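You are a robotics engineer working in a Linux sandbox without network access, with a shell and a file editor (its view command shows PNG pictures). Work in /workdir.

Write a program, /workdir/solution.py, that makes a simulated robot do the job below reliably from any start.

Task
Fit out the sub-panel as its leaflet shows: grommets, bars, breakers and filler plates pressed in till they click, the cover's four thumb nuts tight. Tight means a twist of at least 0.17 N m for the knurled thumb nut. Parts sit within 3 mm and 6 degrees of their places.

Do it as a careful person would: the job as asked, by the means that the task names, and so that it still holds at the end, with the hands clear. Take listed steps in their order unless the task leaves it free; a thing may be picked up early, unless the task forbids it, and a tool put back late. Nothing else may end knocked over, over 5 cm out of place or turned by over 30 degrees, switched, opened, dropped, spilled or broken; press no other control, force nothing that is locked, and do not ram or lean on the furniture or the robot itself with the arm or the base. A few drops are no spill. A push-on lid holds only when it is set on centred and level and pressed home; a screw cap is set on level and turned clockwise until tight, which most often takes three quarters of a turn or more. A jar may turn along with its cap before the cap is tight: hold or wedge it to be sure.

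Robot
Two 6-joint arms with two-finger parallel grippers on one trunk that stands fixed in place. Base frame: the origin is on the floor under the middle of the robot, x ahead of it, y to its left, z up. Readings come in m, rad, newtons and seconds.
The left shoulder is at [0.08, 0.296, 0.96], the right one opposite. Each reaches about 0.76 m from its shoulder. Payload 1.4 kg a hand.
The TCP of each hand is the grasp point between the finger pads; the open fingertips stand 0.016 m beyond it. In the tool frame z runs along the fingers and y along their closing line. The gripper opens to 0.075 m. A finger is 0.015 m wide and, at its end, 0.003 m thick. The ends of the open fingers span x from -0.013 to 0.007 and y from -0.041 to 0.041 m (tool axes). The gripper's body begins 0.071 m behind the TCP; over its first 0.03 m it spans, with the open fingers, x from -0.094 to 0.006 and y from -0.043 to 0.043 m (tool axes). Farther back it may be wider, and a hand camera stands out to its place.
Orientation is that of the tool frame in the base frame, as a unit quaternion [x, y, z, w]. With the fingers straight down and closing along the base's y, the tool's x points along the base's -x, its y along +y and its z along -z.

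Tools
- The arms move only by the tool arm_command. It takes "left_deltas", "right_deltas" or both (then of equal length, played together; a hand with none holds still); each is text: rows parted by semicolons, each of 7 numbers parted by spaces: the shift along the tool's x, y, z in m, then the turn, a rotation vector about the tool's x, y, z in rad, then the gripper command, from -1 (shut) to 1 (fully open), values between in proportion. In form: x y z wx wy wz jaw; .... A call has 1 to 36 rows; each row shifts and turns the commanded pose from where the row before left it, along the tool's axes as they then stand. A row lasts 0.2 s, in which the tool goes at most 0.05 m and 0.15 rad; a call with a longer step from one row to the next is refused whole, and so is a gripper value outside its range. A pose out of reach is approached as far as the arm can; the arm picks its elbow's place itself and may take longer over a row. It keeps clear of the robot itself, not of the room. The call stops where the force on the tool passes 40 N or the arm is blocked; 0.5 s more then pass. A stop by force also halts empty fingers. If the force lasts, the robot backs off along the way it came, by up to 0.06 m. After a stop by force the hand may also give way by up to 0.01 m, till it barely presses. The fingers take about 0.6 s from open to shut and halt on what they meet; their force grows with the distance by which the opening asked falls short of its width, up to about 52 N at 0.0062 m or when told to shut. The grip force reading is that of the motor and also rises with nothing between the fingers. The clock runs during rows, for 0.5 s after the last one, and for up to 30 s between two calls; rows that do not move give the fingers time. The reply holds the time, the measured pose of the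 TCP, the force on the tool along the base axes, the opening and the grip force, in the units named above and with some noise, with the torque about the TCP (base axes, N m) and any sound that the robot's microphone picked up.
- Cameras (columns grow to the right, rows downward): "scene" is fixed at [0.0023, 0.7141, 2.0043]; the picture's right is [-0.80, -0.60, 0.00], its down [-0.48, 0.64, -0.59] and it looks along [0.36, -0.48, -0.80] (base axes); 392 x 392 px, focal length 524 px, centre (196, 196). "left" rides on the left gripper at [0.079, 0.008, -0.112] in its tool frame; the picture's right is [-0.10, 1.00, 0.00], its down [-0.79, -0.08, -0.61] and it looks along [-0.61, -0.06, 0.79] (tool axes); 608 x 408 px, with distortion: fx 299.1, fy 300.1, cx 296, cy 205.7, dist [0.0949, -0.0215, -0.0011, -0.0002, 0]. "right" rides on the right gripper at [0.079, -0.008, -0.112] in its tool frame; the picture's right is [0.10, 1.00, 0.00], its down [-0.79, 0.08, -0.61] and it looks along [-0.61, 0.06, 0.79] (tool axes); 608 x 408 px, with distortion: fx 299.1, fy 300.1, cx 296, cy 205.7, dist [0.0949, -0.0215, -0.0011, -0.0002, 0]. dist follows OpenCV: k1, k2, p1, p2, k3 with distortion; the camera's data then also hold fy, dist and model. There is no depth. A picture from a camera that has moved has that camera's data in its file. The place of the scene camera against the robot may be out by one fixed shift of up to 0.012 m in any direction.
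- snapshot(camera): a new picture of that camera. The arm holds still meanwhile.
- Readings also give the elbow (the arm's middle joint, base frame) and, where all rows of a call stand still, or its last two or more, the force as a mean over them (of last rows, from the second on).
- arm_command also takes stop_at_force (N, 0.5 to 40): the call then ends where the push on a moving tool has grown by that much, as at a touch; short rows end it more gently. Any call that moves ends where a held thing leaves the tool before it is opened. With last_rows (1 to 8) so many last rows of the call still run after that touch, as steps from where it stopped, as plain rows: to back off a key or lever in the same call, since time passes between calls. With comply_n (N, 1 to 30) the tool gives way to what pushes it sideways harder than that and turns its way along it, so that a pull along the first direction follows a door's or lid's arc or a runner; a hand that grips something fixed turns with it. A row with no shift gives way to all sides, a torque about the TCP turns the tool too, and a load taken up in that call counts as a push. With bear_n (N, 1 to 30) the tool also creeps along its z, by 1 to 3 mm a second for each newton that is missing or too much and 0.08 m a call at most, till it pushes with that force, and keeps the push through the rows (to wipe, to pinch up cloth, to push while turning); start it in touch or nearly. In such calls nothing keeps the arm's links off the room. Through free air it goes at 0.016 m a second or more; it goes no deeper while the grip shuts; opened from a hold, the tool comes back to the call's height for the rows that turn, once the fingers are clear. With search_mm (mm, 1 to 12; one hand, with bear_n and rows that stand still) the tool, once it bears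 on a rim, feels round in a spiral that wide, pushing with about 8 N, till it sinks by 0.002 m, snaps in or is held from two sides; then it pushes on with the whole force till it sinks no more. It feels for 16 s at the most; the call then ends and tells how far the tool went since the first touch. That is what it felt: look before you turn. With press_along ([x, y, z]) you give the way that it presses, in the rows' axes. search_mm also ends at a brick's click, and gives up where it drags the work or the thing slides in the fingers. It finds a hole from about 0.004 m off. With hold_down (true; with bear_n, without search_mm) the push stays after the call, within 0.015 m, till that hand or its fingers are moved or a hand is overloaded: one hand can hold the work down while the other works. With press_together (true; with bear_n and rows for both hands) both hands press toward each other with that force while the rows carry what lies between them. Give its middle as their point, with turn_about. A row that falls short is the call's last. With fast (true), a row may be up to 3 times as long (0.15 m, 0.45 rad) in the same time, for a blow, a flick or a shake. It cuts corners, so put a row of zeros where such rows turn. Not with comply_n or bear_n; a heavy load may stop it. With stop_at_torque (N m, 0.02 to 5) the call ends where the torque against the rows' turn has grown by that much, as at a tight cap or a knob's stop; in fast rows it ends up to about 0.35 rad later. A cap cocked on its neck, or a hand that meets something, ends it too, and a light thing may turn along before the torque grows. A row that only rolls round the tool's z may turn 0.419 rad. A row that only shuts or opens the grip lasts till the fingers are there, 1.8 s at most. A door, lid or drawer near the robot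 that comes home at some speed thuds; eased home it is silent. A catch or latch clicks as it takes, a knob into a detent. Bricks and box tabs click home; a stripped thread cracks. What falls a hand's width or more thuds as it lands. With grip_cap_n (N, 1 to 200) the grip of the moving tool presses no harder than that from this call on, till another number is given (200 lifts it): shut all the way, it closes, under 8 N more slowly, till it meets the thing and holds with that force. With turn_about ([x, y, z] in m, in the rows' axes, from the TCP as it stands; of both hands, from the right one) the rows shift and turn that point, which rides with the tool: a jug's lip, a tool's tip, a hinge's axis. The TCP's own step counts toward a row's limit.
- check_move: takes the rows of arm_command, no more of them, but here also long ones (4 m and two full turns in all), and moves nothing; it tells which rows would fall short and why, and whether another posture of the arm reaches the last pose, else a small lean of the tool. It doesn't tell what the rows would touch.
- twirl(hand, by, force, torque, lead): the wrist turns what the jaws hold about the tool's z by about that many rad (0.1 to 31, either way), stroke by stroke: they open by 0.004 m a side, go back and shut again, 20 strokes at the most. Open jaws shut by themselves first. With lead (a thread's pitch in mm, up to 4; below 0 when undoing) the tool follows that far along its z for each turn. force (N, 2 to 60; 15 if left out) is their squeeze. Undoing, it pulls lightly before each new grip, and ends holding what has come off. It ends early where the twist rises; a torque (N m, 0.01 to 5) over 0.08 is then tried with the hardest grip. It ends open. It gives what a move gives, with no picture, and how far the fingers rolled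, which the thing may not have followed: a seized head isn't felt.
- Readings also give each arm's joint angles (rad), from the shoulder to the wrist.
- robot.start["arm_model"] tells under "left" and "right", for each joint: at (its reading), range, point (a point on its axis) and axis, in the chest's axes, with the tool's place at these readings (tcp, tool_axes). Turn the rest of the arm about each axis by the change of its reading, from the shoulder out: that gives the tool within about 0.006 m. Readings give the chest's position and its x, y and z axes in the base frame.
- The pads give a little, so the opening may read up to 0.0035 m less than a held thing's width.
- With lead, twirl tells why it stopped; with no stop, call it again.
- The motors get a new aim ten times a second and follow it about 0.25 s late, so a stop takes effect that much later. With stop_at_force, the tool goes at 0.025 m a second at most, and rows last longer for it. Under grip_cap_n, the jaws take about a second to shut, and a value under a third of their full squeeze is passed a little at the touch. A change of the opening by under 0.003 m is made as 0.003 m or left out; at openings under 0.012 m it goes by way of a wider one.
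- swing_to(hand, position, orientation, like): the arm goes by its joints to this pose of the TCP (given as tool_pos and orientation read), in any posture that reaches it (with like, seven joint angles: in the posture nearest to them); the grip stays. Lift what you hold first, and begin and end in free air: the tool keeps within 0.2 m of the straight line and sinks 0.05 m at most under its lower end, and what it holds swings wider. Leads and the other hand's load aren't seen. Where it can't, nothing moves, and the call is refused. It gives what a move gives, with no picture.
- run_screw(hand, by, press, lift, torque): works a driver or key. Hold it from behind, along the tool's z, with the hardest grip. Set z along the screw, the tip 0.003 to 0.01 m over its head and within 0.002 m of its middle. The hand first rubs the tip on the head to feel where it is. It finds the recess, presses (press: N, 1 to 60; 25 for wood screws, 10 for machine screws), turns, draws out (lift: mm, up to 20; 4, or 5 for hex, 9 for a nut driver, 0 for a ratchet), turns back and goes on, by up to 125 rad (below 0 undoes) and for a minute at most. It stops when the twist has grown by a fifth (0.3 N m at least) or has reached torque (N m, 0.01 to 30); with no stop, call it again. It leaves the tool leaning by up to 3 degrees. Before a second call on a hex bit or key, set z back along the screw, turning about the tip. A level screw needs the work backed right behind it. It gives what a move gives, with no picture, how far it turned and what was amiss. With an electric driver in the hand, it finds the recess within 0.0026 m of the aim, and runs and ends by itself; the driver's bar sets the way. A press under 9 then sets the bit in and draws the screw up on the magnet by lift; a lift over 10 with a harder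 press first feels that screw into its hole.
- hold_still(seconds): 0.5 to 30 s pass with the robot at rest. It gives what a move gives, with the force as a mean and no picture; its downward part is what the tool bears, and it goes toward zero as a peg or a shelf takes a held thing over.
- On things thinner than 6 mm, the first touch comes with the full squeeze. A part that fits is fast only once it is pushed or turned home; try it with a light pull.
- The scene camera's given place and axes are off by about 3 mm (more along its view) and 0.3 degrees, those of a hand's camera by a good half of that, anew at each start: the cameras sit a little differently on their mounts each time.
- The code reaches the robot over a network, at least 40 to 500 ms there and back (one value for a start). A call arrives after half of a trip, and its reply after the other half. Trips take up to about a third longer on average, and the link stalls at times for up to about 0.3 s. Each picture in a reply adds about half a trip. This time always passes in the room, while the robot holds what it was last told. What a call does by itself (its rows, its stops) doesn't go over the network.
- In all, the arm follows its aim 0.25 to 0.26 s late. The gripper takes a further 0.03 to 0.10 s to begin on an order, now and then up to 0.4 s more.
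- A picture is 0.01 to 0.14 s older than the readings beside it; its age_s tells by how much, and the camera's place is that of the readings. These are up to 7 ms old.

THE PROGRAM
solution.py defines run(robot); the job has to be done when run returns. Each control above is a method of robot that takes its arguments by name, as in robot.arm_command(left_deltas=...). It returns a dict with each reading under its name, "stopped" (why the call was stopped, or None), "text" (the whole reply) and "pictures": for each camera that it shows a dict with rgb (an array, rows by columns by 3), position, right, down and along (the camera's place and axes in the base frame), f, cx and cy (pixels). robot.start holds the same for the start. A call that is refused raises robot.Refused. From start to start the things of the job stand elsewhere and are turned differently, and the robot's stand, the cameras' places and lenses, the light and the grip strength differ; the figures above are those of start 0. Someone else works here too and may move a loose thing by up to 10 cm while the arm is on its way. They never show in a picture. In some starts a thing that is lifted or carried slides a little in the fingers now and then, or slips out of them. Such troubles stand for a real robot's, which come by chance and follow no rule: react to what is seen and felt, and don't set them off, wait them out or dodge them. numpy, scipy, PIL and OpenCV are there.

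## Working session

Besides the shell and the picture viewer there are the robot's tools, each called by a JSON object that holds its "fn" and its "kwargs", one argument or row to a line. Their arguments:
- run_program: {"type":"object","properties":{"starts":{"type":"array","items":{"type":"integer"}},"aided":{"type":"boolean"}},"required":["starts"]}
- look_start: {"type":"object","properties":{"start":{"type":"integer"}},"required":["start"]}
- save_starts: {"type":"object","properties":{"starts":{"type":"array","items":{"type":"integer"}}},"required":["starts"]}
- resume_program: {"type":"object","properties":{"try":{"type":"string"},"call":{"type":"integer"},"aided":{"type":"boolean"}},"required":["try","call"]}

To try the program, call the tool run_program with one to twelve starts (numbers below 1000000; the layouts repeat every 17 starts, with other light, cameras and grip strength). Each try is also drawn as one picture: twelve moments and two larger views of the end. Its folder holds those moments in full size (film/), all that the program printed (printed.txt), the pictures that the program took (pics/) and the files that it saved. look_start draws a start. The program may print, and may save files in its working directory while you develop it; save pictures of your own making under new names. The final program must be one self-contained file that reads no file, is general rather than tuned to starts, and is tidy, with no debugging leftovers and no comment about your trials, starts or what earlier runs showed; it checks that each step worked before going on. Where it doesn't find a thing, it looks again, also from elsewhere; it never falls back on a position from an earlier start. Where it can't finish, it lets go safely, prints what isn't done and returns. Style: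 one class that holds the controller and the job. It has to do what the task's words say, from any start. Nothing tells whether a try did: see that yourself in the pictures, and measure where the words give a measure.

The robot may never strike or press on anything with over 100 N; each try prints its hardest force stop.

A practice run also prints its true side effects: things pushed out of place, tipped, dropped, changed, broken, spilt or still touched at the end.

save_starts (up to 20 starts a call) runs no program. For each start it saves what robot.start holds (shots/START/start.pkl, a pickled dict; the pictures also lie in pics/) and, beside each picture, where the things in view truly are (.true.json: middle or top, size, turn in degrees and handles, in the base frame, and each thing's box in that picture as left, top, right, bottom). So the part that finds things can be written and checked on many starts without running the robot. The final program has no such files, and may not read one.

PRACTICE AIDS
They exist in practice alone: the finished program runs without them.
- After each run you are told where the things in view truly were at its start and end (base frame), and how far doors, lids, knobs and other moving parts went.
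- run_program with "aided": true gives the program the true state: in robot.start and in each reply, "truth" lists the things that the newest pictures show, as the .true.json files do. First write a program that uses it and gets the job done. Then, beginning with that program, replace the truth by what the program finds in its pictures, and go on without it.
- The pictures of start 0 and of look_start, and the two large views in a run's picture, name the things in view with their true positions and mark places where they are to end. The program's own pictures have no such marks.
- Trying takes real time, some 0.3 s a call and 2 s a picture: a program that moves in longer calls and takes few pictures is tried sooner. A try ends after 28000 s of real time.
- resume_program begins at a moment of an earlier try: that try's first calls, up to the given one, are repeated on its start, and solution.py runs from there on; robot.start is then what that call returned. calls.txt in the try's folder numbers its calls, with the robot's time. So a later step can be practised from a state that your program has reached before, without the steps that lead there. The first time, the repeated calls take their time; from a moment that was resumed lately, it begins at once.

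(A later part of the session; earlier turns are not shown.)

```bash
cd /workdir; cat src/i_act.py
```

```text
    # ------------------------------------------------------------ looking

    def survey(self, attempt=0):
        """Look over the table with both hands, calibrate the arms on the panel and find the parts."""
        views = []
        for hand in self.hands if not attempt else ():
            self.fit_mount(self.view_of(hand, self.robot.start['pictures'][hand.name]))
        for hand in self.hands:
            if hand.astray:
                self.regain(hand)
            hand.jaw = -1
            self.move(hand, [self.home(hand)])
        for hand in self.hands:
            for heading, reach, height, lean in SURVEY:
                heading = np.radians(heading - 10 * attempt) * hand.side
                at = 0.06 + reach * np.cos(heading), 0.3 * hand.side + reach * np.sin(heading), height
                self.move(hand, [self.joints(hand, aimed(at, heading, np.radians(lean)))])
                views.append(self.snapshot(hand))
            hand.wood = wood_tone(views[-len(SURVEY):])
            self.move(hand, [self.home(hand)])
        self.survey_panel(views)
        for view in views: keep(self, view, 'survey')  #dbg
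        self.bounds = [(BACKDROP, self.panel), (CLUTTER, self.panel)]
        self.search(6, views=views)
        self.bounds.pop()
        for _ in range(2):
            if any(map(self.missing, KINDS.values())):
                self.search(4, views=views)
        self.lay_out(views)

    def survey_panel(self, views):
        """Find the panel in the first views and calibrate both arms on it."""
        spotted = [(view, found) for view in views if (found := self.spot_panel(view))]
        for view, found in sorted(spotted, key=lambda pair: pair[1].score):
            self.panel = view.pose @ found.T
            self.sight_panel(view, found)
        for doubt in (0.04, 0.015) if spotted else ():
            self.calibrate()
            self.sightings = []
            for view in views:
                self.check_panel(self.locate(view), doubt)
        if len({sighting.hand.name for sighting in self.sightings}) < 2:
            raise Setback('the panel does not show to both hands')
        self.calibrate()

    def check_panel(self, view, doubt=0.015):
        """Sight the panel where a view shows it, allowing for so much doubt about the way the camera points."""
        back = inv(view.pose)
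        problem = view, PANEL, back @ self.panel, [(model, back @ T) for model, T in self.scene()[2:]]
        found = fit(*problem)
        if found and found.score < 0.56:
            found = seek(*problem, stiffness(0.006, doubt, inv(self.panel) @ view.pose @ frame((0, 0, -0.05))))
        if found and found.score > 0.5 and found.count > 250:
            self.sight_panel(view, found)
        return found

    def look(self, hand, tag=''):
        """A new picture; where it shows the panel, it adds to the calibration."""
        self.carry()
        view, count = self.snapshot(hand), len(self.sightings)
        found = self.check_panel(view)
        if len(self.sightings) > count:
            off = twist(inv(self.panel) @ view.pose @ found.T)  #dbg
            self.calibrate()
            self.locate(view)
            self.carry()
            log(f'   panel {found.score:.2f} {found.count}', (off * 1000).round(1), (twist(inv(self.panel) @ view.pose @ found.T) * 1000).round(1))  #dbg
        keep(self, view, tag)  #dbg
        return view

    def vantages(self, hand, spot, distances):
        """Clear postures that have a spot in the free half of the picture, and the camera's pose at each."""
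        toward = np.arctan2(*(spot - hand.arm.links[0])[[Y, X]])
        heading, lean, roll, ahead = grid(toward + np.radians([-60, -30, 0, 30, 60]), np.radians([-20, 0, 18, 36, 54, 72]),
                                          np.radians([-100, -50, 0, 50, 100]), distances).T
        tools = aimed(spot, heading, lean, roll) @ frame(np.outer(ahead, (0.25, 0, -1)) - (0.045, 0, 0))
        postures = self.joints(hand, tools)
        high = put(tools, np.vstack([WRIST.corners, PAD]))[..., Z].min(1) > TABLE_Z + 0.1
        postures = postures[high & (slack(hand.arm, postures) > 0.15)]
        postures = postures[self.room_along(hand, postures) > 0.012] if len(postures) else postures
        return postures, self.tool(hand, postures) @ self.camera_mount(hand)

    def in_sight(self, camera, spots, without=None):
        """Which of these spots a camera at this pose would see."""
        back = inv(camera)
        P = put(back, spots)
        rays = P / np.maximum(P[:, 2:], 1e-3)
        framed = (np.abs(rays[:, :2]) < (0.85, 0.58)).all(1) & ((rays[:, Y] < -0.17) | (np.abs(rays[:, X]) > 0.25 + 0.6 * rays[:, Y]))
        things = self.scene(without)[1:] + [(TRUNK, np.eye(4))]
        framed[framed] = cast([(model, back @ T) for model, T in things], rays[framed]).depth > P[framed, Z] - 0.003
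        return framed

    def shown(self, camera, spots):
        return self.in_sight(camera, spots) * (0.28 / norm(spots - camera[:3, 3])).clip(0, 0.9) ** 2

    def search(self, count, near=None, views=None):
        """Look for the parts that are not known, about a spot or all over, wherever the given views show the least."""
        log('SEARCH', count, near, [k.name for k in KINDS.values() if self.missing(k)])  #dbg
        spots = self.surface(0.02, 0)
        reach = np.min([norm((spots - hand.arm.links[0])[:, :2]) for hand in self.hands], 0)
        spots = spots[(gaps(self.scene()[1:], spots) > 0.008) & (reach < 0.76) & (spots[:, X] > 0.14)]
        hints = np.reshape([lost.spot for lost in self.doubts if self.missing(lost.kind)] if near is None else near, (-1, 1, 3))
        need = np.exp(-(norm((spots - hints)[..., :2]) / 0.12) ** 2).max(0, initial=0.6 * (near is None))
        views = [] if views is None else views

        for view in views:
            need *= 1 - self.shown(view.pose, spots)
        for _ in range(count):
            spot = spots[self.random.choice(len(spots), p=need ** 4 / (need ** 4).sum())]
            some = spots[self.random.choice(len(spots), 150, p=need ** 2 / (need ** 2).sum())]
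            options = [(hand, *option) for hand in self.hands if not hand.held
                       for option in zip(*self.vantages(hand, spot, (0.14, 0.22, 0.3)))]
            options = [options[i] for i in self.random.permutation(len(options))[:60]]
            if options:
                hand, posture, _ = max(options, key=lambda option: self.shown(option[2], some).sum())
                with suppress(NoRoom):
                    self.rest(self.other(hand))
                    hand.jaw = -1
                    self.travel(hand, posture)
                    views.append(self.look(hand, 'search'))
                    need *= 1 - self.shown(views[-1].pose, spots)
            need *= 1 - 0.5 * (norm(spots - spot) < 0.04)
        self.find_parts(views)

    def carry(self):
        for hand in self.hands:
            if hand.held:
                hand.held.pose = self.tool(hand) @ inv(hand.grip.tool)

    def held_pose(self, view, hand, tool, shift, turn):
        """Fit the held part to a view, from a grip and with so much sliding and turning between the pads."""
        part, mount = hand.held, self.camera_mount(hand)
        others = hand_shapes(hand.width, inv(mount), PALM) + self.around(view, part.pose, part)
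        prior = stiffness((shift, 0.0004, shift), (0.01, turn, 0.01), tool @ frame(PAD))
        return seek(view, mirrored(part.kind.model), inv(tool @ mount), others, prior)

    def fit_held(self, view, hand):
        """See how a part sits in the fingers; False if the view tells against it. Depth is hard to judge,
        so it takes strong signs to believe that it has slid."""
        mount, best = self.camera_mount(hand), None
        for spreads in ((0.0005, 0.04) if hand.grip.seen else (0.0015, 0.012), (0.005, 0.02), (0.007, 0.25)):
            found = self.held_pose(view, hand, hand.grip.tool, *spreads)
            if found:  #dbg
                log(f'   held {found.score:.2f} {found.count}', (twist(inv(hand.grip.tool @ frame(PAD)) @ inv(mount @ found.T) @ frame(PAD)) * 1000).round(1))  #dbg
            if found and found.score > (best.score + 0.17 if best else 0):
                best = found
            if best and best.score > 0.55:
                break
        if best and best.score > 0.3:
            hand.grip.tool, hand.grip.seen = inv(mount @ best.T), hand.grip.seen or best.score > 0.4
            self.carry()
        return not best or best.score > 0.22

    def check_ends(self, view, hand):
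        """A breaker's ends look much alike from afar: make sure that the held one is the right way round."""
        tools = about(Z, np.array([0, np.pi])) @ hand.grip.tool
        fits = [self.held_pose(view, hand, tool, 0.002, 0.02) for tool in tools]
        log('   ends', [round((found.good - 0.35).sum()) for found in fits if found])  #dbg
        if all(fits) and (fits[1].good - 0.35).sum() > (fits[0].good - 0.35).sum() + 5:
            hand.grip.tool, hand.grip.seen = tools[1], False
            self.carry()
            raise Setback('the breaker is held end for end')

    # ------------------------------------------------------------ taking, handing over and standing a part

    def take(self, hand, part, grip):
        """Bring the fingers round a part and shut them; if they miss it, they open and withdraw."""
        pad = grip.tool @ frame(PAD)
        if self.reach(hand, part.pose @ grip.tool):
            off = twist(inv(part.pose @ pad) @ self.tool(hand) @ frame(PAD)) * (1, 0, 1, 0, 1, 0)
            self.set_jaw(hand, 0, grip_cap_n=200)
            log(f'   closed {hand.width * 1000:.1f} of {grip.width * 1000:.1f}', self.reading[hand.name + '_grip_force'])  #dbg
            if -0.0045 < hand.width - grip.width < 0.002 + 1.5 * grip.extra:
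                hand.held, hand.grip = part, NS(**{**vars(grip), 'tool': pad @ untwist(off) @ frame(-PAD), 'seen': False, 'lay': part.pose})
                return True
            self.set_jaw(hand, max(hand.width, grip.width + grip.extra) + 0.012)
        self.withdraw(hand)
        return False

    def check_hold(self, hand):
        if hand.held and hand.width < hand.grip.width - 0.006:
            self.carry()
            self.forget(hand.held)
            hand.held, self.lost = None, self.tool(hand)[:3, 3]
            raise Setback('the part has left the fingers')

    def let_go(self, hand, spare):
        self.carry()
        hand.held = None
        self.set_jaw(hand, hand.grip.width + hand.grip.extra + spare)

    def inspect(self, hand, part, postures):
        """Look closely at a part, from one of these postures or else from a vantage; gives the view if all lies as was thought."""
        spot, dots = put(part.pose, part.kind.middle), put(part.pose, part.kind.few[:, :3])
        self.rest(self.other(hand))
        merits = np.minimum(slack(hand.arm, postures) / 10, self.room_along(hand, postures)).clip(-1, 0.012)
        if merits.max(initial=0) < 0.003:
            postures, cameras = self.vantages(hand, spot, (0.06, 0.1, 0.15, 0.22))
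            merits = [self.in_sight(camera, dots, part).mean() / norm(camera[:3, 3] - spot) for camera in cameras]
        if not len(merits):
            raise NoRoom('there is no clear view of the part')
        self.travel(hand, postures[np.argmax(merits)])
        view = self.look(hand, 'inspect')
        return view if self.review(view, part) else self.search(2, spot, [view])

    def pick(self, plan):
        """Check a part by eye and take it, unless it turns out to lie otherwise than was planned for."""
        hand, part, grip = plan.hand, plan.part, plan.grip
        part.pose, hand.jaw = plan.pose, min(1, 2 * (grip.width + grip.extra + 0.01) / FULL_OPENING - 1)
        tools = part.pose @ grip.tool @ frame(np.outer((0.06, 0.04, 0.02, 0), -UP))
        view = self.inspect(hand, part, self.joints(hand, lifted(tools, (TABLE_Z + 0.105 - tools[:, Z, 3]).clip(0.02 * np.arange(4), 0.1))))
        if not view or self.identify([self.read_paints(view, part)], part):
            return
        if self.ease(hand, part.pose[None], subset(grip, None), self.obstacles(part)) < 0.5 * plan.ease:
            return
        if not self.take(hand, part, grip):
            self.forget(part)
            self.lost = put(part.pose, part.kind.middle)
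            raise Setback('the fingers missed the part')
        self.withdraw(hand)
        if not grip.extra:
            self.fit_held(self.look(hand, 'held'), hand)

    def hand_over(self, hand, step):
        taker, part, grip = self.other(hand), hand.held, step.grip
        self.rest(taker)
        self.travel(hand, self.joints(hand, step.pose @ hand.grip.tool))
        self.carry()
        self.set_jaw(taker, grip.width + 0.012)
        self.travel(taker, self.joints(taker, self.way_out(taker, part.pose @ grip.tool)[1]))
        view = self.look(taker, 'offer')
        others = hand_shapes(hand.width, inv(view.pose) @ self.tool(hand), PALM)
        found = seek(view, part.kind.model, inv(view.pose) @ part.pose, others, stiffness(0.003, 0.025, frame(part.kind.middle)))
        if found: log(f'   offered {found.score:.2f} {found.count}', (twist(inv(part.pose) @ view.pose @ found.T) * 1000).round(1))  #dbg
        if found and found.score > 0.3:
            part.pose = view.pose @ found.T
        if not self.take(taker, part, grip):
            raise Setback('the other hand missed the part')
        self.let_go(hand, 0.012)
        self.withdraw(hand)
        self.rest(hand)
        self.fit_held(self.look(taker, 'taken'), taker)

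    def stand(self, hand, step):
        T = step.pose @ hand.grip.tool
        self.rest(self.other(hand))
        self.travel(hand, self.raised(hand, T, 0.05))
        self.slide(hand, lifted(T, 0.005))
        self.settle(hand, lifted(T, 0.005), 0.002)
        self.slide(hand, lifted(T, -0.003), 0.004, free=False)
        part = hand.held
        self.let_go(hand, 0.01)
        part.pose = frame((put(part.pose, part.kind.middle) - put(step.pose, part.kind.middle)) * (1, 1, 0)) @ step.pose
        self.withdraw(hand)
        self.recheck(self.look(hand, 'stood'), part)

    def put_down(self, hand, shapes=()):
        """Lay the held part on a free place that is clear of these shapes: in a way it can rest, else as it is held."""
        part, kind = hand.held, hand.held.kind
        held = [frame(turn=twist(aimed((0, 0, 0), 0, lean) @ inv(hand.grip.tool))[3:]) @ frame(-kind.middle) for lean in (0, 0.5)]
        lay = frame(turn=twist(hand.grip.lay)[3:]) @ frame(-kind.middle)
        for rests in ([lay] if hand.grip.extra else [rest.pose for rest in kind.rests], held):
            rests = [NS(pose=lifted(T, -put(T, kind.skin)[:, Z].min())) for T in rests]
            poses = np.concatenate([np.zeros((0, 4, 4))] + [poses for rest in rests for poses in self.stages(part, rest, shapes)])
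            score = self.ease(hand, poses, subset(hand.grip, None), self.obstacles(part))
            if score.any():
                return self.stand(hand, NS(pose=poses[score.argmax()]))
        if not shapes:
            raise Setback('there is no place to lay the part')
        self.put_down(hand)

    def holder(self):
        return next((hand for hand in self.hands if hand.held), None)

    def choose(self, task, parts):
        """The best way to pick up one of some parts for a task, with as few changes of grip as will do."""
        plan = NS(value=0, ease=0)
        for every, depth, enough in ((False, 0, 0.3), (False, 1, 0.1), (False, 2, 0.02), (True, 1, 0.02), (True, 2, 0)):
            plan = max([plan] + [self.best_pick(part, task, depth, every) for part in parts], key=lambda plan: plan.value)
            if plan.value > enough:
                break
        if plan.value: log(f'pick {task.kind.name} {plan.hand.name} depth {depth} value {plan.value:.2f} then {plan.step.how} ease {plan.ease:.2f}', put(plan.pose, task.kind.middle).round(3))  #dbg
        return plan

    def bring(self, task):
        """Get a part for a task into a hand, held so that it can be seated; gives the hand and the seat."""
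        for tries in range(16):
            hand = self.holder()
            if hand is None:
                parts = [part for part in self.loose() if part.kind is task.kind]
                plan = self.choose(task, parts)
                if plan.ease > 0.15 or not self.free(parts, task):
                    if not plan.value:
                        raise NoWay(f'no {task.kind.name} within reach')
                    self.pick(plan)
                continue
            if hand.held.kind is not task.kind or hand.grip.extra:
                self.put_down(hand)
                continue
            memo = {}
            for depth in range(3):
                (value,), (step,) = self.prospects(hand, hand.held, subset(hand.grip, None), task, depth, memo)
                if value > 0.1 * 0.4 ** depth * 0.6 ** tries:
                    break
            log(f'{step.how} {hand.name} depth {depth} value {value:.2f}')  #dbg
            if not value:
                self.put_down(hand)
            elif step.how == 'seat':
                return hand, inv(self.panel) @ step.pose
            else:
                self.hand_over(hand, step) if step.how == 'hand over' else self.stand(hand, step)
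        raise Setback('the part was not brought to its seat')
```

```bash
cd /workdir; cat src/j_seat.py src/k_run.py
```

```text
    # ------------------------------------------------------------ seating a part

    def seen_pose(self, view, thing, pose, at, spread):
        """Where a view shows a fixed thing (None: the panel), judged at one place on it."""
        back = inv(view.pose)
        others = [(model, back @ T) for model, T in self.scene(thing)[1 if thing else 2:]]
        problem = view, thing.kind.model if thing else PANEL, back @ pose, others
        found = fit(*problem, stiffness(spread, 0.004, at), (5, 3, 2, 1.5))
        if found and found.score < 0.45:
            found = seek(*problem, stiffness(3 * spread, 0.01, at))
        if found: log(f'   local {found.score:.2f} {found.count}', (twist(inv(pose @ at) @ view.pose @ found.T @ at) * 1000).round(1))  #dbg
        return view.pose @ found.T if found and found.score > 0.45 and found.count > 80 else pose

    def sight_seat(self, hand, seat):
        """Look at the held part and at its seat (given on the panel); gives the tool's pose that would seat it."""
        view = self.look(hand, 'hover')
        if not self.fit_held(view, hand):
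            raise Setback('the part does not show in the fingers')
        if hand.held.kind.name.endswith('breaker'):
            self.check_ends(view, hand)
        panel = self.seen_pose(view, None, self.panel, seat, 0.001)
        for cover in self.parts if hand.held.kind.name == 'filler plate' else ():
            if cover.kind.name == 'cover':
                at = inv(cover.pose) @ self.panel @ seat
                shift = put(inv(panel) @ self.seen_pose(view, cover, cover.pose, at, 0.0015), at[:3, 3]) - seat[:3, 3]
                seat = frame(shift * (0.3, 1, 0)) @ seat
        return panel @ seat @ hand.grip.tool

    def hover(self, hand, seat):
        """Bring the held part as near over its seat as it can go untouched; gives the tool's pose that would seat it."""
        part, heights, sides = hand.held, np.arange(0.11, 0.011, -0.002), np.outer((0, 0.003, -0.003), self.panel[:3, X])
        poses = lifted(frame(sides)[:, None] @ self.panel @ seat, heights)
        room = gaps(self.scene(part)[1:], put(poses, part.kind.skin)).min(-1)
        clear = np.cumprod(room > 0.004, 1).sum(1)
        side = np.argmax(clear + (3, 0, 0))
        high, low = heights[clear[0] - 1] + 0.003, heights[clear[side] - 1]
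        self.rest(self.other(hand))
        self.travel(hand, self.raised(hand, lifted(self.panel @ seat @ hand.grip.tool, high), 0.02))
        for step in range(2):
            T = self.sight_seat(hand, seat)
            for height in (high, low)[:1 + step * bool(side)]:
                goal = lifted(frame(sides[side]) @ T, height)
                self.slide(hand, goal)
                self.settle(hand, goal, 0.001, self.foot(hand))
        return T

    @staticmethod
    def foot(hand):
        return inv(hand.grip.tool)[:3, 3]

    def lower(self, hand, T):
        """Let the held part down over its place till a light push sinks it no more; gives its height."""
        point = self.foot(hand)
        lowest, stalls = self.miss(hand, T, point)[Z], 0
        trace = []  #dbg
        while stalls < 3 and lowest > -0.006:
            if stalls < 2:
                self.correct(hand, lifted(T, self.miss(hand, T, point)[Z] - 0.003 - 0.001 * stalls), point, 0, False)
            else:
                self.press(hand, T, np.outer((1, 2, 2), -UP), point)
            height = self.miss(hand, T, point)[Z]
            lowest, stalls = (height, 0) if height < lowest - 0.001 else (lowest, stalls + 1)
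            trace.append(' '.join(map(str, (self.panel[:3, :3].T @ self.miss(hand, T, point) * 1000).round(1))) + ' |')  #dbg
        log('   down', len(trace), *trace[-2:])  #dbg
        return self.miss(hand, T, point)[Z]

    def wiggle(self, hand, T, sway):
        """Rub the held part round over its seat under a light load, so that it drops in where it is caught on a rim."""
        angle, size = np.arange(34) * 0.55, np.r_[np.linspace(0.25, 1, 30), 0.75, 0.5, 0.25, 0] * sway
        self.press(hand, T, np.c_[size * np.cos(angle), size * np.sin(angle), np.full(34, -2.0)], self.foot(hand))
        log('   wiggled', (self.panel[:3, :3].T @ self.miss(hand, T, self.foot(hand)) * 1000).round(1))  #dbg
        return self.miss(hand, T, self.foot(hand))[Z]

    def enter(self, hand, seat, depth, sway):
        """Feel the held part into its seat; yields the tool's pose each time that it sinks to within a depth of it."""
        T, deflections = self.hover(hand, seat), 0
        for count, nudge in enumerate(NUDGES):
            if count:
                self.slide(hand, lifted(self.tool(hand), 0.008))
                T = self.sight_seat(hand, seat)
            aim = frame(self.panel[:3, :2] @ nudge) @ T
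            self.settle(hand, lifted(aim, self.miss(hand, T, self.foot(hand))[Z]), 0.001, self.foot(hand), 5, 0.003)
            height = self.lower(hand, aim)
            for _ in range(3):
                if sway and height > -0.0005:
                    before, height = height, self.wiggle(hand, aim, sway)
                    if height < depth or height > before - 0.0015:
                        break
                    height = self.lower(hand, aim)
            miss = self.miss(hand, T, self.foot(hand))
            if height < depth and norm(miss[:2]) < 0.005:
                yield frame(miss * (1, 1, 0)) @ T
            deflections += norm((miss - self.panel[:3, :2] @ nudge)[:2]) > 0.0045
            if deflections > 2:
                break

    def leave(self, hand, pose, spare):
        part = hand.held
        self.let_go(hand, spare)
        part.pose, part.fitted = pose, True
        self.withdraw(hand)
        return part

    def push_home(self, hand, seat):
        """Press the held part into its seat, ever harder till it clicks."""
        self.clicked, ramp = False, np.r_[np.linspace(0.1, 1, 10), 1, 1, 1, np.linspace(0.85, 0, 7)]
        depth = 0.006 if hand.held.kind.name == 'grommet' else 0.004
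        for hardest, T in zip((25, 30, 36), self.enter(hand, seat, depth, SWAY)):
            for force in np.linspace(14, hardest, 3):
                try:
                    self.press(hand, T, np.outer(force * ramp, -UP), self.foot(hand))
                except Setback:
                    self.check_hold(hand)
                    self.regain(hand)
                log(f'   thrust {force:.0f}', (self.panel[:3, :3].T @ self.miss(hand, T, self.foot(hand)) * 1000).round(1), np.degrees(twist(inv(self.panel @ seat) @ self.tool(hand) @ inv(hand.grip.tool))[3:]).round(1), self.clicked)  #dbg
                if self.clicked:
                    self.leave(hand, self.panel @ seat, 0.005)
                    return True
        return False

    def lay_cover(self, hand, seat):
        for _ in self.enter(hand, seat, 0.004, SWAY):
            cover = self.leave(hand, self.panel @ seat, 0.012)
            self.recheck(self.look(hand, 'laid'), cover)
            return True
        return False

    def start_nut(self, hand, seat):
        for _ in self.enter(hand, seat, 0.011, 0):
            self.leave(hand, self.panel @ seat, 0.012).turns = 0
            return True
        return False

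    # ------------------------------------------------------------ winding a nut down

    def best_arc(self, nut):
        """The hand, and its poses in steps of 3 degrees clockwise, that turn a nut the farthest in one stroke."""
        grips, best = grips_of(nut.kind.name), NS(value=0)
        tools = lifted((nut.pose @ about(Z, np.radians(np.arange(0, -720, -3))))[:, None] @ grips.tool, 0.001)
        for hand in self.hands:
            postures = self.joints(hand, tools[:120])
            free = (slack(hand.arm, postures) > 0.08) & (tools[0, :, Z, Z] < -0.4)
            free[free] = self.arm_room(hand, postures[free], self.obstacles(nut), 0.038) > 0.0015
            for bend, worth in ((0.8, 1), (0, 0.5)):
                run = np.zeros(len(grips.tool), int)
                for i, row in enumerate(np.tile(free & (postures[..., 2] > bend), (2, 1))):
                    run = np.minimum((run + 1) * row, 80)
                    value = run * worth * grips.worth * tools[0, :, Z, Z] ** 2
                    k = value.argmax()
                    if value[k] > best.value:
                        best = NS(value=value[k], hand=hand, tools=tools[i + 1 - run[k]:i + 1, k], grip=subset(grips, k))
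        if best.value < 1:
            raise Setback('no hand can turn the nut')
        return best

    def grip_nut(self, hand, T, point, squeeze):
        self.settle(hand, T, 0.0012, point, tries=5)
        self.set_jaw(hand, 0, grip_cap_n=squeeze)
        log(f'   nut gripped {hand.width * 1000:.1f}')  #dbg
        if abs(hand.width - 0.023) > 0.003:
            raise Setback('the nut is not between the fingers')

    def twist_on(self, hand):
        """The twist on a nut, as both the wrist's lag and the reading show it."""
        lag = (hand.aim - hand.q - hand.bias - STICTION)[5] * SPRINGS[5] / -self.tool(hand)[Z, Z]
        if lag > 0.15: log(f'   twist {lag:.2f}/{hand.moment[Z]:.2f}')  #dbg
        return min(lag, hand.moment[Z])

    def turn(self, hand, pieces, **options):
        """Turn the gripped nut along an arc, piece by piece; True as soon as it takes the full twist."""
        for piece in pieces:
            self.move(hand, self.joints(hand, piece), free=False, **options)
            if self.twist_on(hand) > TIGHT:
                return True
        return False

    def wind(self, nut):
        """Turn a nut down its stud stroke by stroke, till it takes the full twist."""
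        arc = self.best_arc(nut)
        hand, point, limit, snug, tight = arc.hand, inv(arc.grip.tool)[:3, 3], max(9, nut.turns + 3), False, False
        log(f'   arc {hand.name} {len(arc.tools) * 3} lean {np.degrees(np.arccos(-arc.tools[0, Z, Z])):.0f}')  #dbg
        self.rest(self.other(hand))
        hand.jaw = 2 * 0.038 / FULL_OPENING - 1
        self.travel(hand, self.raised(hand, arc.tools[0], 0.04))
        at = inv(self.panel) @ nut.pose
        tools = frame(put(self.seen_pose(self.look(hand, 'nut'), None, self.panel, at, 0.001), at[:3, 3]) - nut.pose[:3, 3]) @ arc.tools
        self.settle(hand, lifted(tools[0], 0.02), 0.002, point)
        self.slide(hand, tools[0])
        while nut.turns < limit:
            self.grip_nut(hand, tools[0], point, 35 if nut.turns < 5 and not snug else 200)
            if snug:
                tight, snug = self.turn(hand, tools[1:12, None]), False
            else:
                late = nut.turns + len(tools) / 120 > 5.3
                try:
                    pieces = np.array_split(tools[1:], late * len(tools) // 20 + 1)
                    snug = self.turn(hand, pieces, stop_at_torque=0.25 if late else 0.35) or nut.turns > 7
                except Setback:
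                    snug = True
                log(f'   stroke {nut.turns:.1f}', hand.moment, ((hand.aim - hand.q) * 1000).round(), (self.miss(hand, tools[0], point) * 1000).round(1))  #dbg
            done = norm(twist(inv(tools) @ self.tool(hand))[:, 3:]).argmin()
            nut.turns += (done + 1) / 120
            self.set_jaw(hand, 0.038, grip_cap_n=200)
            if hand.astray:
                self.regain(hand)
            if tight:
                break
            self.move(hand, self.joints(hand, tools[done::-1]))
        self.withdraw(hand)
        log(f'   wound {nut.turns:.1f}', tight)  #dbg
        return tight

    # ------------------------------------------------------------ the job

    def recover(self):
        """After a setback: get the hands free and under control, and look for what was lost."""
        for hand in self.hands:
            if hand.astray:
                self.regain(hand, 0.01)
            with suppress(Setback):
                self.check_hold(hand)
        if all(hand.held for hand in self.hands):
            self.let_go(self.hands[0], 0.012)
            self.withdraw(self.hands[0])
        if self.lost is not None:
            spot, self.lost = self.lost, None
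            self.search(3, spot)

    def step(self, task):
        """One try at a step of the leaflet; True if it is done."""
        nut = next((part for part in self.parts if part.fitted and norm((part.pose - self.panel @ task.seat)[:3, 3]) < 0.005), None)
        if task.kind.name == 'thumb nut' and nut:
            return self.wind(nut)
        if task.kind.name == 'neutral bar':
            self.gather()
        hand, seat = self.bring(task)
        checkpoint(self, 'brought')  #dbg
        if {'thumb nut': self.start_nut, 'cover': self.lay_cover}.get(task.kind.name, self.push_home)(hand, seat):
            return task.kind.name != 'thumb nut' or self.step(task)
        self.failures.append(self.panel @ seat @ hand.grip.tool)
        return False

    def do(self, task):
        """Try a step of the leaflet in ever more different ways; True if it is done."""
        trouble, self.failures = None, []
        for self.mishaps in range(7):
            try:
                if self.mishaps:
                    self.recover()
                if isinstance(trouble, NoWay):
                    if self.mishaps > 1:
                        family = next(family for family in FAMILIES if task.kind in family)
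                        self.parts = [part for part in self.parts if part.fitted or self.mishaps < 4 and part.kind not in family]
                    self.search(8 if self.mishaps == 1 else 12)
                if self.holder() and self.mishaps in (2, 5):
                    self.put_down(self.holder())
                trouble = None
                if self.step(task):
                    return True
                log('FAILED', task.place)  #dbg
            except (Setback, self.robot.Refused) as setback:
                log('SETBACK', task.place, setback)  #dbg
                trouble = setback
        return False

    def prepare(self):
        """Survey the table, from other places if that fails; False if the panel is not found."""
        for attempt in range(3):
            with suppress(Setback, self.robot.Refused):
                self.survey(attempt)
                return True
        return False

    def clear_away(self):
        """Lay down what is still held and take the hands out of the way."""
        for hand in self.hands * 3:
            with suppress(Setback, self.robot.Refused):
                self.lost = None
                self.recover()
                if hand.held:
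                    self.put_down(hand)
                self.rest(hand)

    def work(self):
        """Follow the leaflet as far as it goes; gives the steps that are not done."""
        undone = list(LEAFLET)
        if self.prepare():
            while undone and self.do(undone[0]):
                undone.pop(0)
            self.clear_away()
        return undone


def run(robot):
    undone = Job(robot).work()
    print('Not done: ' + ', '.join(f'{task.kind.name} ({task.place})' for task in undone) if undone else 'The panel is fitted out.')
```

```bash
cd /workdir; cat src/i_free.py; cat tools/full.py; cat tools/dbg.py; cat tools/dev.py
```

```text
    # ------------------------------------------------------------ freeing a part that no hand can take as it lies

    def square_pick(self, part):
        return self.best_pick(part, None, 0, False)

    def rough_pick(self, part, count=9000):
        """A grip that meets its faces askew, which is good enough to lay a part elsewhere."""
        grips, own, best = grips_of(part.kind.name, True), [(part.kind.model, np.eye(4))], NS(value=0)
        grips, skew = subset(grips, self.random.integers(len(grips.tool), size=count)), self.random.uniform(-1, 1, (count, 3))
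        skew *= (0.4, 0, 0.45)
        grips.tool = self.random.choice(spins(part.kind), count) @ grips.tool @ frame(PAD, skew) @ frame(-PAD)
        grips.extra, grips.worth = 0.018 * norm(skew), grips.worth * (1 - norm(skew) / 0.6).clip(0)
        for hand in self.hands:
            ease = self.ease(hand, part.pose[None], grips, self.obstacles(part))[0]
            for k in np.argsort(-ease * grips.worth)[:300]:
                grip = subset(grips, k)
                pads = PAD_POINTS + np.multiply.outer((-0.5, 0.5), [(0, grip.width - 0.004, 0)]) - 0.0015 * UP
                opened = HAND_POINTS + min(grip.width + grip.extra + 0.01, FULL_OPENING) * HAND_SPREAD
                if (ease[k] * grip.worth > max(best.value, 0.05) and (gaps(own, put(grip.tool, pads)) < 0).sum(1).min() > 5
                        and gaps(own, put(grip.tool, opened)).min() > 0.002):
                    best = NS(value=ease[k] * grip.worth, hand=hand, part=part, grip=grip, ease=ease[k], pose=part.pose)
        return best

    def outlets(self, part):
        """Headings and lengths of the clear straight ways that bring a part to where it can be taken."""
        things, fixed, skin = self.obstacles(part), self.alone(self.obstacles, part), put(part.pose, part.kind.skin)
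        grips = subset(grips_of(part.kind.name), np.flatnonzero(grips_of(part.kind.name).worth > 0.7)[::2])
        least, lengths = min(gaps(things[1:], skin).min(), 0.006) - 0.002, np.arange(0.01, 0.28, 0.01)
        for heading in twist(self.panel)[5] + np.radians(np.arange(0, 360, 22.5)):
            shifts = np.outer(lengths, about(Z, heading)[:3, X])
            clear = (gaps(things[1:], skin + shifts[:, None]).min(1) > least) & (self.inside(skin.mean(0) + shifts) > -0.04)
            for i in range(1, np.cumprod(clear).sum(), 2):
                poses = frame(shifts[i]) @ part.pose @ spins(part.kind)[::1 if part.kind.turns else 3]
                if any(self.ease(hand, poses, grips, fixed).max() > 0.45 for hand in self.hands):
                    yield heading, lengths[i] + 0.01 * clear[min(i + 1, len(clear) - 1)]
                    break

    def pushers(self, sticks):
        """What can push: each hand's fingertips, or else the end of a stick that it can pick up."""
        for hand in self.hands:
            for width in () if sticks else (0, 0.011):
                yield NS(hand=hand, width=width, points=FINGER_TIPS + width * TIPS_SPREAD, mount=np.eye(4), ease=1, pick=None)
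            for stick in sticks:
                grips, poses = grips_of(stick.kind.name, True), stick.pose @ spins(stick.kind)
                grips = subset(grips, put(grips.tool, PAD)[:, X] > 0.033)
                ease = self.ease(hand, poses, grips, self.obstacles(stick))
                able = np.argsort(-ease.max(0) * grips.worth)[:np.count_nonzero(ease.max(0) > 0.3)]
                for k in able[np.unique(grips.way[able], return_index=True)[1]]:
                    pick = NS(hand=hand, part=stick, grip=subset(grips, k), ease=ease[:, k].max(), pose=poses[ease[:, k].argmax()])
                    yield NS(hand=hand, width=grips.width[k], points=put(STICK, stick.kind.skin), mount=STICK @ grips.tool[k],
                             ease=pick.ease * grips.worth[k], pick=pick)

    def best_push(self, part, sticks=()):
        """The stroke that promises best to push a part to where it can be taken."""
        best, outlets, skin, fronts = NS(value=0), list(self.outlets(part)), put(part.pose, part.kind.skin), {}
        for pusher in self.pushers(sticks) if outlets else ():
            hand, key = pusher.hand, pusher.points.tobytes()
            things = [thing for thing in self.obstacles(part) if not (pusher.pick and thing[1] is pusher.pick.part.pose)]
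            fronts[key] = fronts.get(key) or pushing_poses(pusher.points, np.ptp(skin[:, Z]))
            for heading, length in outlets:
                way, middle = about(Z, heading)[:3, X], put(part.pose, part.kind.middle)
                behind = middle + way * (((skin - middle) @ way).min() - 0.006)
                poses = frame((*behind[:2], skin[:, Z].min())) @ about(Z, heading) @ fronts[key][0]
                score = self.varied(fronts[key][1]) * pusher.ease * 0.1 / (0.1 + length)
                for run in np.linspace(0, length + 0.006, 2 + int(length / 0.02)):
                    poses, score = poses[score > best.value], score[score > best.value]
                    moved = frame(way * run) @ poses
                    postures = self.joints(hand, moved @ pusher.mount)
                    cap = np.sqrt(np.minimum(slack(hand.arm, postures) / 0.25, 1).clip(0)) * (moved[:, Z, :3] @ pusher.mount[:3, Z] < -0.2)
                    if not cap.any():
                        break
                    room = np.minimum(self.arm_room(hand, postures[cap > 0], things, pusher.width),
                                      gaps(things, put(moved[cap > 0], pusher.points)).min(1))
                    cap[cap > 0] *= np.interp(room, (0.0005, 0.003, 0.006), (0, 0.7, 1))
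                    score = np.minimum(score, cap * pusher.ease * 0.1 / (0.1 + length))
                    share = (run / (length + 0.006)) ** 0.7 * (run > min(length, 0.03))
                    if score.max() * share > best.value:
                        best = NS(**vars(pusher), value=score.max() * share, part=part, start=poses[score.argmax()], shift=way * run)
        return best

    def swept(self, plan):
        """The shapes for which a plan needs room."""
        if not hasattr(plan, 'shift'):
            return hand_shapes(plan.grip.width + plan.grip.extra + 0.01, plan.pose @ plan.grip.tool)
        shapes = self.swept(plan.pick) if plan.pick else []
        for move in frame(np.linspace(0, plan.shift, 2 + int(norm(plan.shift) / 0.015))):
            shapes += hand_shapes(plan.width, move @ plan.start @ plan.mount) + [(plan.part.kind.model, move @ plan.part.pose)]
        return shapes

    def push(self, plan):
        """Look closely at a part, push it along and look for it again."""
        hand, part, spot = plan.hand, plan.part, put(plan.part.pose, plan.part.kind.middle)
        log(f'PUSH {part.kind.name} {hand.name} value {plan.value:.2f}', spot.round(3), plan.shift.round(3), 'stick' if plan.pick else plan.width)  #dbg
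        hand.jaw = -1
        if not self.inspect(hand, part, np.zeros((0, 6))):
            return
        start, mount = frame((put(part.pose, part.kind.middle) - spot) * (1, 1, 0)) @ plan.start, plan.mount
        if plan.pick:
            self.pick(plan.pick)
            if not hand.held:
                return
            mount = STICK @ hand.grip.tool
        else:
            self.set_jaw(hand, plan.width)
        if self.reach(hand, start @ mount, 0.009):
            for shift in np.linspace(0, plan.shift, 2 + int(norm(plan.shift) / 0.012))[1:8 if part.kind.turns else 12]:
                self.slide(hand, frame(shift) @ start @ mount, 0.005)
                log('   pushed', (self.miss(hand, frame(shift) @ start @ mount) * 1000).round(1))  #dbg
                if norm(self.miss(hand, frame(shift) @ start @ mount)) > 0.012:
                    break
            part.pose = frame(shift * (1 - 0.006 / norm(shift))) @ part.pose
        self.withdraw(hand)
        if hand.held:
            self.put_down(hand, [(part.kind.model, part.pose)])
        self.forget(part)
        self.search(3, put(part.pose, part.kind.middle))

    def set_aside(self, plan, shapes=()):
        """Pick up a part as planned and lay it somewhere clear of these shapes."""
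        log('ASIDE', plan.part.kind.name, plan.hand.name, f'value {plan.value:.2f} extra {plan.grip.extra * 1000:.0f}', put(plan.pose, plan.part.kind.middle).round(3))  #dbg
        self.pick(plan)
        if self.holder():
            self.put_down(self.holder(), shapes)

    def alone(self, planner, part, *more):
        """A plan made as if no other parts lay about."""
        known, self.parts = self.parts, [part, *more, *(other for other in self.parts if other.fitted)]
        plan, self.parts = planner(part), known
        return plan

    def make_room(self, plan):
        """Move one of the parts that are in the way of a plan; False if none can be moved."""
        shapes, used = self.swept(plan), (plan.part, getattr(plan, 'pick', None) and plan.pick.part)
        others = [part for part in self.loose() if not any(part is own for own in used)]
        rooms = [gaps(shapes, put(part.pose, part.kind.skin)).min() for part in others]
        for i in np.argsort(rooms)[:np.count_nonzero(np.less(rooms, 0.008))]:
            for planner in (self.square_pick, self.rough_pick):
                aside = planner(others[i])
                if aside.value > 0.05:
                    self.set_aside(aside, shapes)
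                    return True
        return False

    def free(self, parts, task=None):
        """Take one step toward getting at one of these parts, by the simplest means; False if none is of use."""
        sticks = [part for part in self.loose() if part.kind.name.endswith('bar') and not any(part is own for own in parts)]
        for part in parts if task else ():
            plan = self.alone(lambda part: self.choose(task, [part]), part)
            if plan.ease > 0.3 and self.make_room(plan):
                return True
        means = [(self.rough_pick, self.set_aside, []), (self.best_push, self.push, [])]
        for planner, act, more in means + [(lambda part: self.best_push(part, sticks), self.push, sticks)] * bool(sticks):
            plan = max(map(planner, parts), key=lambda plan: plan.value, default=NS(value=0))
            if plan.value:
                act(plan)
                return True
            if any(plan.value and self.make_room(plan) for plan in (self.alone(planner, part, *more) for part in parts)):
                return True
        return False

    def gather(self):
        """Fetch the parts that lie out of reach while there is still a loose bar to do it with."""
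        for count in range(24):
            if count % 4 == 0 and any(map(self.missing, KINDS.values())):
                self.search(8)
            if self.holder() or not self.free([part for part in self.loose() if self.alone(self.square_pick, part).value < 0.2]):
                break
import traceback
def trial(*a):
    try: trial_(*a)
    except Exception: log('CRASH',traceback.format_exc()); print('crash')
    import resource; log('mem',resource.getrusage(0).ru_maxrss//1000,'cpu',_time.process_time())
def trial_(robot,tasks,J=None):
    if J is None: J=Job(Recorder(robot)); J.survey()
    bad=[]
    for i in tasks:
        tk=LEAFLET[i]
        checkpoint(J,'task %d'%i)
        t=_time.process_time(); ok=J.do(tk); log('RESULT',i,tk.kind.name,tk.place,ok,'tries',J.mishaps+1,'cpu %.0f'%(_time.process_time()-t))
        if not ok:
            bad.append(i)
            if len(bad)>1 or i==12: break
            try:
                J.recover()
                if J.holder(): J.put_down(J.holder())
            except Setback: break
    J.clear_away()
    checkpoint(J,'end'); print('undone',bad)

def run(robot): trial(robot,range(19))
import pickle as _pickle, time as _time
np.set_printoptions(suppress=True,linewidth=200)
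_out=None; _rec=None; _n=[0,0.0]
def log(*a):
    global _out
    _out=_out or open('log.txt','w'); print('[%d %.0f]'%tuple(_n),*a,file=_out,flush=True)
class Recorder:
    def __init__(s,robot):
        s.r=robot; s.Refused=robot.Refused; s.start=robot.start; s.f=open('rec.pkl','wb'); s.keep('start',{},robot.start)
    def keep(s,name,k,r):
        _pickle.dump((name,k,{a:({c:{x:y for x,y in p.items() if x!='rgb'} for c,p in b.items()} if a=='pictures' else b) for a,b in r.items()}),s.f); s.f.flush()
        _n[1]=r.get('time',_n[1])
    def __getattr__(s,name):
        def call(**k):
            if _n[1]>6000: raise SystemError('out of time')
            r=getattr(s.r,name)(**k); _n[0]+=1; s.keep(name,k,r); return r
        return call
_views=[]
def keep(J,view,tag):
    name=lambda p:p.kind.name
    _pickle.dump(dict(call=_n[0],tag=tag,hand=view.hand.name,pose=view.pose,f=view.f,centre=view.centre,rgb=cv2.imencode('.png',view.rgb)[1],valid=np.packbits(view.valid),whole=np.packbits(view.whole),panel=J.panel,
        parts=[(name(p),p.pose) for p in J.parts],mount=J.camera_mount(view.hand),hands=[(h.name,J.tool(h),h.width,[i for i,p in enumerate(J.parts) if p is h.held]) for h in J.hands]),open('views.pkl','ab'))
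    log('   view',len(_views),tag); _views.append(0)
import io as _io, base64 as _b64, zlib as _zlib
def _statics():
    out={}
    for n,k in KINDS.items():
        out['k'+n]=k
        for i,r in enumerate(k.rests): out['r%d'%i+n]=r
    for i,t in enumerate(LEAFLET): out['t%d'%i]=t
    return out
def checkpoint(J,tag=''):
    ids={id(v):k for k,v in _statics().items()}
    class P(_pickle.Pickler):
        def persistent_id(s,o): return ids.get(id(o))
    b=_io.BytesIO(); P(b).dump({k:v for k,v in vars(J).items() if k not in('robot','reading','views')})
    open(f'state_{_n[0]}.txt','w').write(_b64.b64encode(_zlib.compress(b.getvalue())).decode()); log('CHECKPOINT',_n[0],tag)
def restore(robot,blob,n=0):
    S=_statics()
    class U(_pickle.Unpickler):
        def persistent_load(s,k): return S[k]
    J=Job.__new__(Job); vars(J).update(U(_io.BytesIO(_zlib.decompress(_b64.b64decode(blob)))).load()); J.robot=robot; J.reading=robot.start if robot else None; J.views=[]; _n[0]=n
    return J
import pickle, glob, sys, time
import build,os
open('/tmp/all.py','w').write(build.src); exec(compile(build.src,'/tmp/all.py','exec'))
np.set_printoptions(suppress=True,linewidth=200)
def log(*a):
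    if os.environ.get('V'): print(*a)
def draw(v, items, scale=2, crop=None, gamma=1):
    im = cv2.resize((255*(v.rgb/255.)**gamma).astype(np.uint8), None, fx=scale, fy=scale, interpolation=cv2.INTER_CUBIC)
    for uv, col in items:
        for p in uv: cv2.circle(im, tuple(int(x) for x in np.round(((p + 0.5) * scale - 0.5) * 8)), 6, col, -1, cv2.LINE_AA, 3)
    if crop is not None: 
        c=[int(max(0,x)*scale) for x in crop]; im = im[c[1]:c[3], c[0]:c[2]]
    return np.ascontiguousarray(cv2.rotate(im, cv2.ROTATE_180)[..., ::-1])
def sheet(ims,cols,out='/tmp/m.png',labels=None):
    H=max(i.shape[0] for i in ims);W=max(i.shape[1] for i in ims)
    ims=[cv2.copyMakeBorder(i,0,H-i.shape[0],0,W-i.shape[1],0) for i in ims]
    for i,l in zip(ims,labels or []): cv2.putText(i,str(l),(3,13),0,0.42,(0,255,255),1)
    while len(ims)%cols: ims.append(np.zeros_like(ims[0]))
    cv2.imwrite(out,np.vstack([np.hstack(ims[i:i+cols]) for i in range(0,len(ims),cols)]))
def tcp(last,h): return frame(last[h+'_tool_pos'],Rotation.from_quat(last[h+'_orientation']).as_rotvec())
def records(run,pics=False):
    out=[]; f=open(f'/workdir/runs/{run}/rec.pkl','rb')
    while True:
        try: out.append(pickle.load(f))
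        except (EOFError,pickle.UnpicklingError): break
    if pics:
        files={c:sorted(glob.glob(f'/workdir/runs/{run}/pics/*_{c}.png'),key=lambda f:int(f.split('/')[-1].split('_')[0])) for c in('left','right','scene')}
        for i,r in enumerate(out):
            for c,p in r[2].get('pictures',{}).items():
                p['file']=files[c].pop(0)
                if pics==True or i==0: load(p)
    return out
def load(p):
    if 'rgb' not in p: p['rgb']=cv2.imread(p['file'])[...,::-1]
    return p
def topmap(J,hi=(),k=420):
    im=np.full((int(0.62*k),int(1.3*k),3),(150,180,200),np.uint8); px=lambda P:np.c_[(0.62-P[:,1])*k,(0.8-P[:,0])*k]
    for m,T in J.scene()[1:]:
        for s in sorted(m.solids,key=lambda s:put(T,s.pts)[:,2].max()):
            cv2.fillConvexPoly(im,cv2.convexHull((px(put(T,s.pts))*8).astype(np.int32)),list(PAINTS.values())[s.paint][::-1],cv2.LINE_AA,3)
    for P in hi: cv2.circle(im,tuple(px(P[None])[0].astype(int)),5,(255,0,255),-1)
    for h in J.hands: cv2.circle(im,tuple(px(np.array([[0.06,0.3*h.side]]))[0].astype(int)),int(0.67*k),(0,0,0),1)
    return im
def keep(*a): pass
def checkpoint(*a): pass
def kept(run):
    out=[]; f=open(glob.glob(f'/workdir/runs/{run}*/views.pkl')[0],'rb')
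    while True:
        try: out.append(NS(**pickle.load(f)))
        except (EOFError,pickle.UnpicklingError): return out
def opened(v):
    if v.rgb.ndim<3:
        v.rgb=cv2.imdecode(v.rgb,1); H,W=v.rgb.shape[:2]; v.size=np.array([W,H]); v.log=np.log(cv2.GaussianBlur(v.rgb.astype(np.float32),(0,0),0.8)+20)
        v.valid,v.whole=[np.unpackbits(a)[:H*W].reshape(H,W)>0 for a in(v.valid,v.whole)]
    return v
def overlay(v,scale=1,crop=None,gamma=0.7,marks=True):
    opened(v); b=inv(v.pose); things=[(PANEL,b@v.panel)]+[(KINDS[n].model,b@T) for n,T in v.parts]; hs=[x for n,T,w,_ in v.hands for x in hand_shapes(w,b@T,PALM)]
    items=[(outline(v,m,T,[t for t in things if t[1] is not T]+hs).uv[::2 if scale<2 else 1],(0,255,0) if m is PANEL else (255,0,255)) for m,T in things] if marks else []
    return draw(v,items,scale,crop,gamma)
def state(run,call):
    G=globals()
    if 'restore' not in G:
        s=open('/workdir/tools/dbg.py').read(); exec(s[s.index('import io as _io'):].replace('def checkpoint','def _cp'),G); G['_pickle']=pickle; G['_n']=[0,0]
    return restore(None,open(glob.glob(f'/workdir/runs/{run}*/state_{call}.txt')[0]).read())
def states(run): return sorted(int(f.split('_')[-1][:-4]) for f in glob.glob(f'/workdir/runs/{run}*/state_*.txt'))
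```

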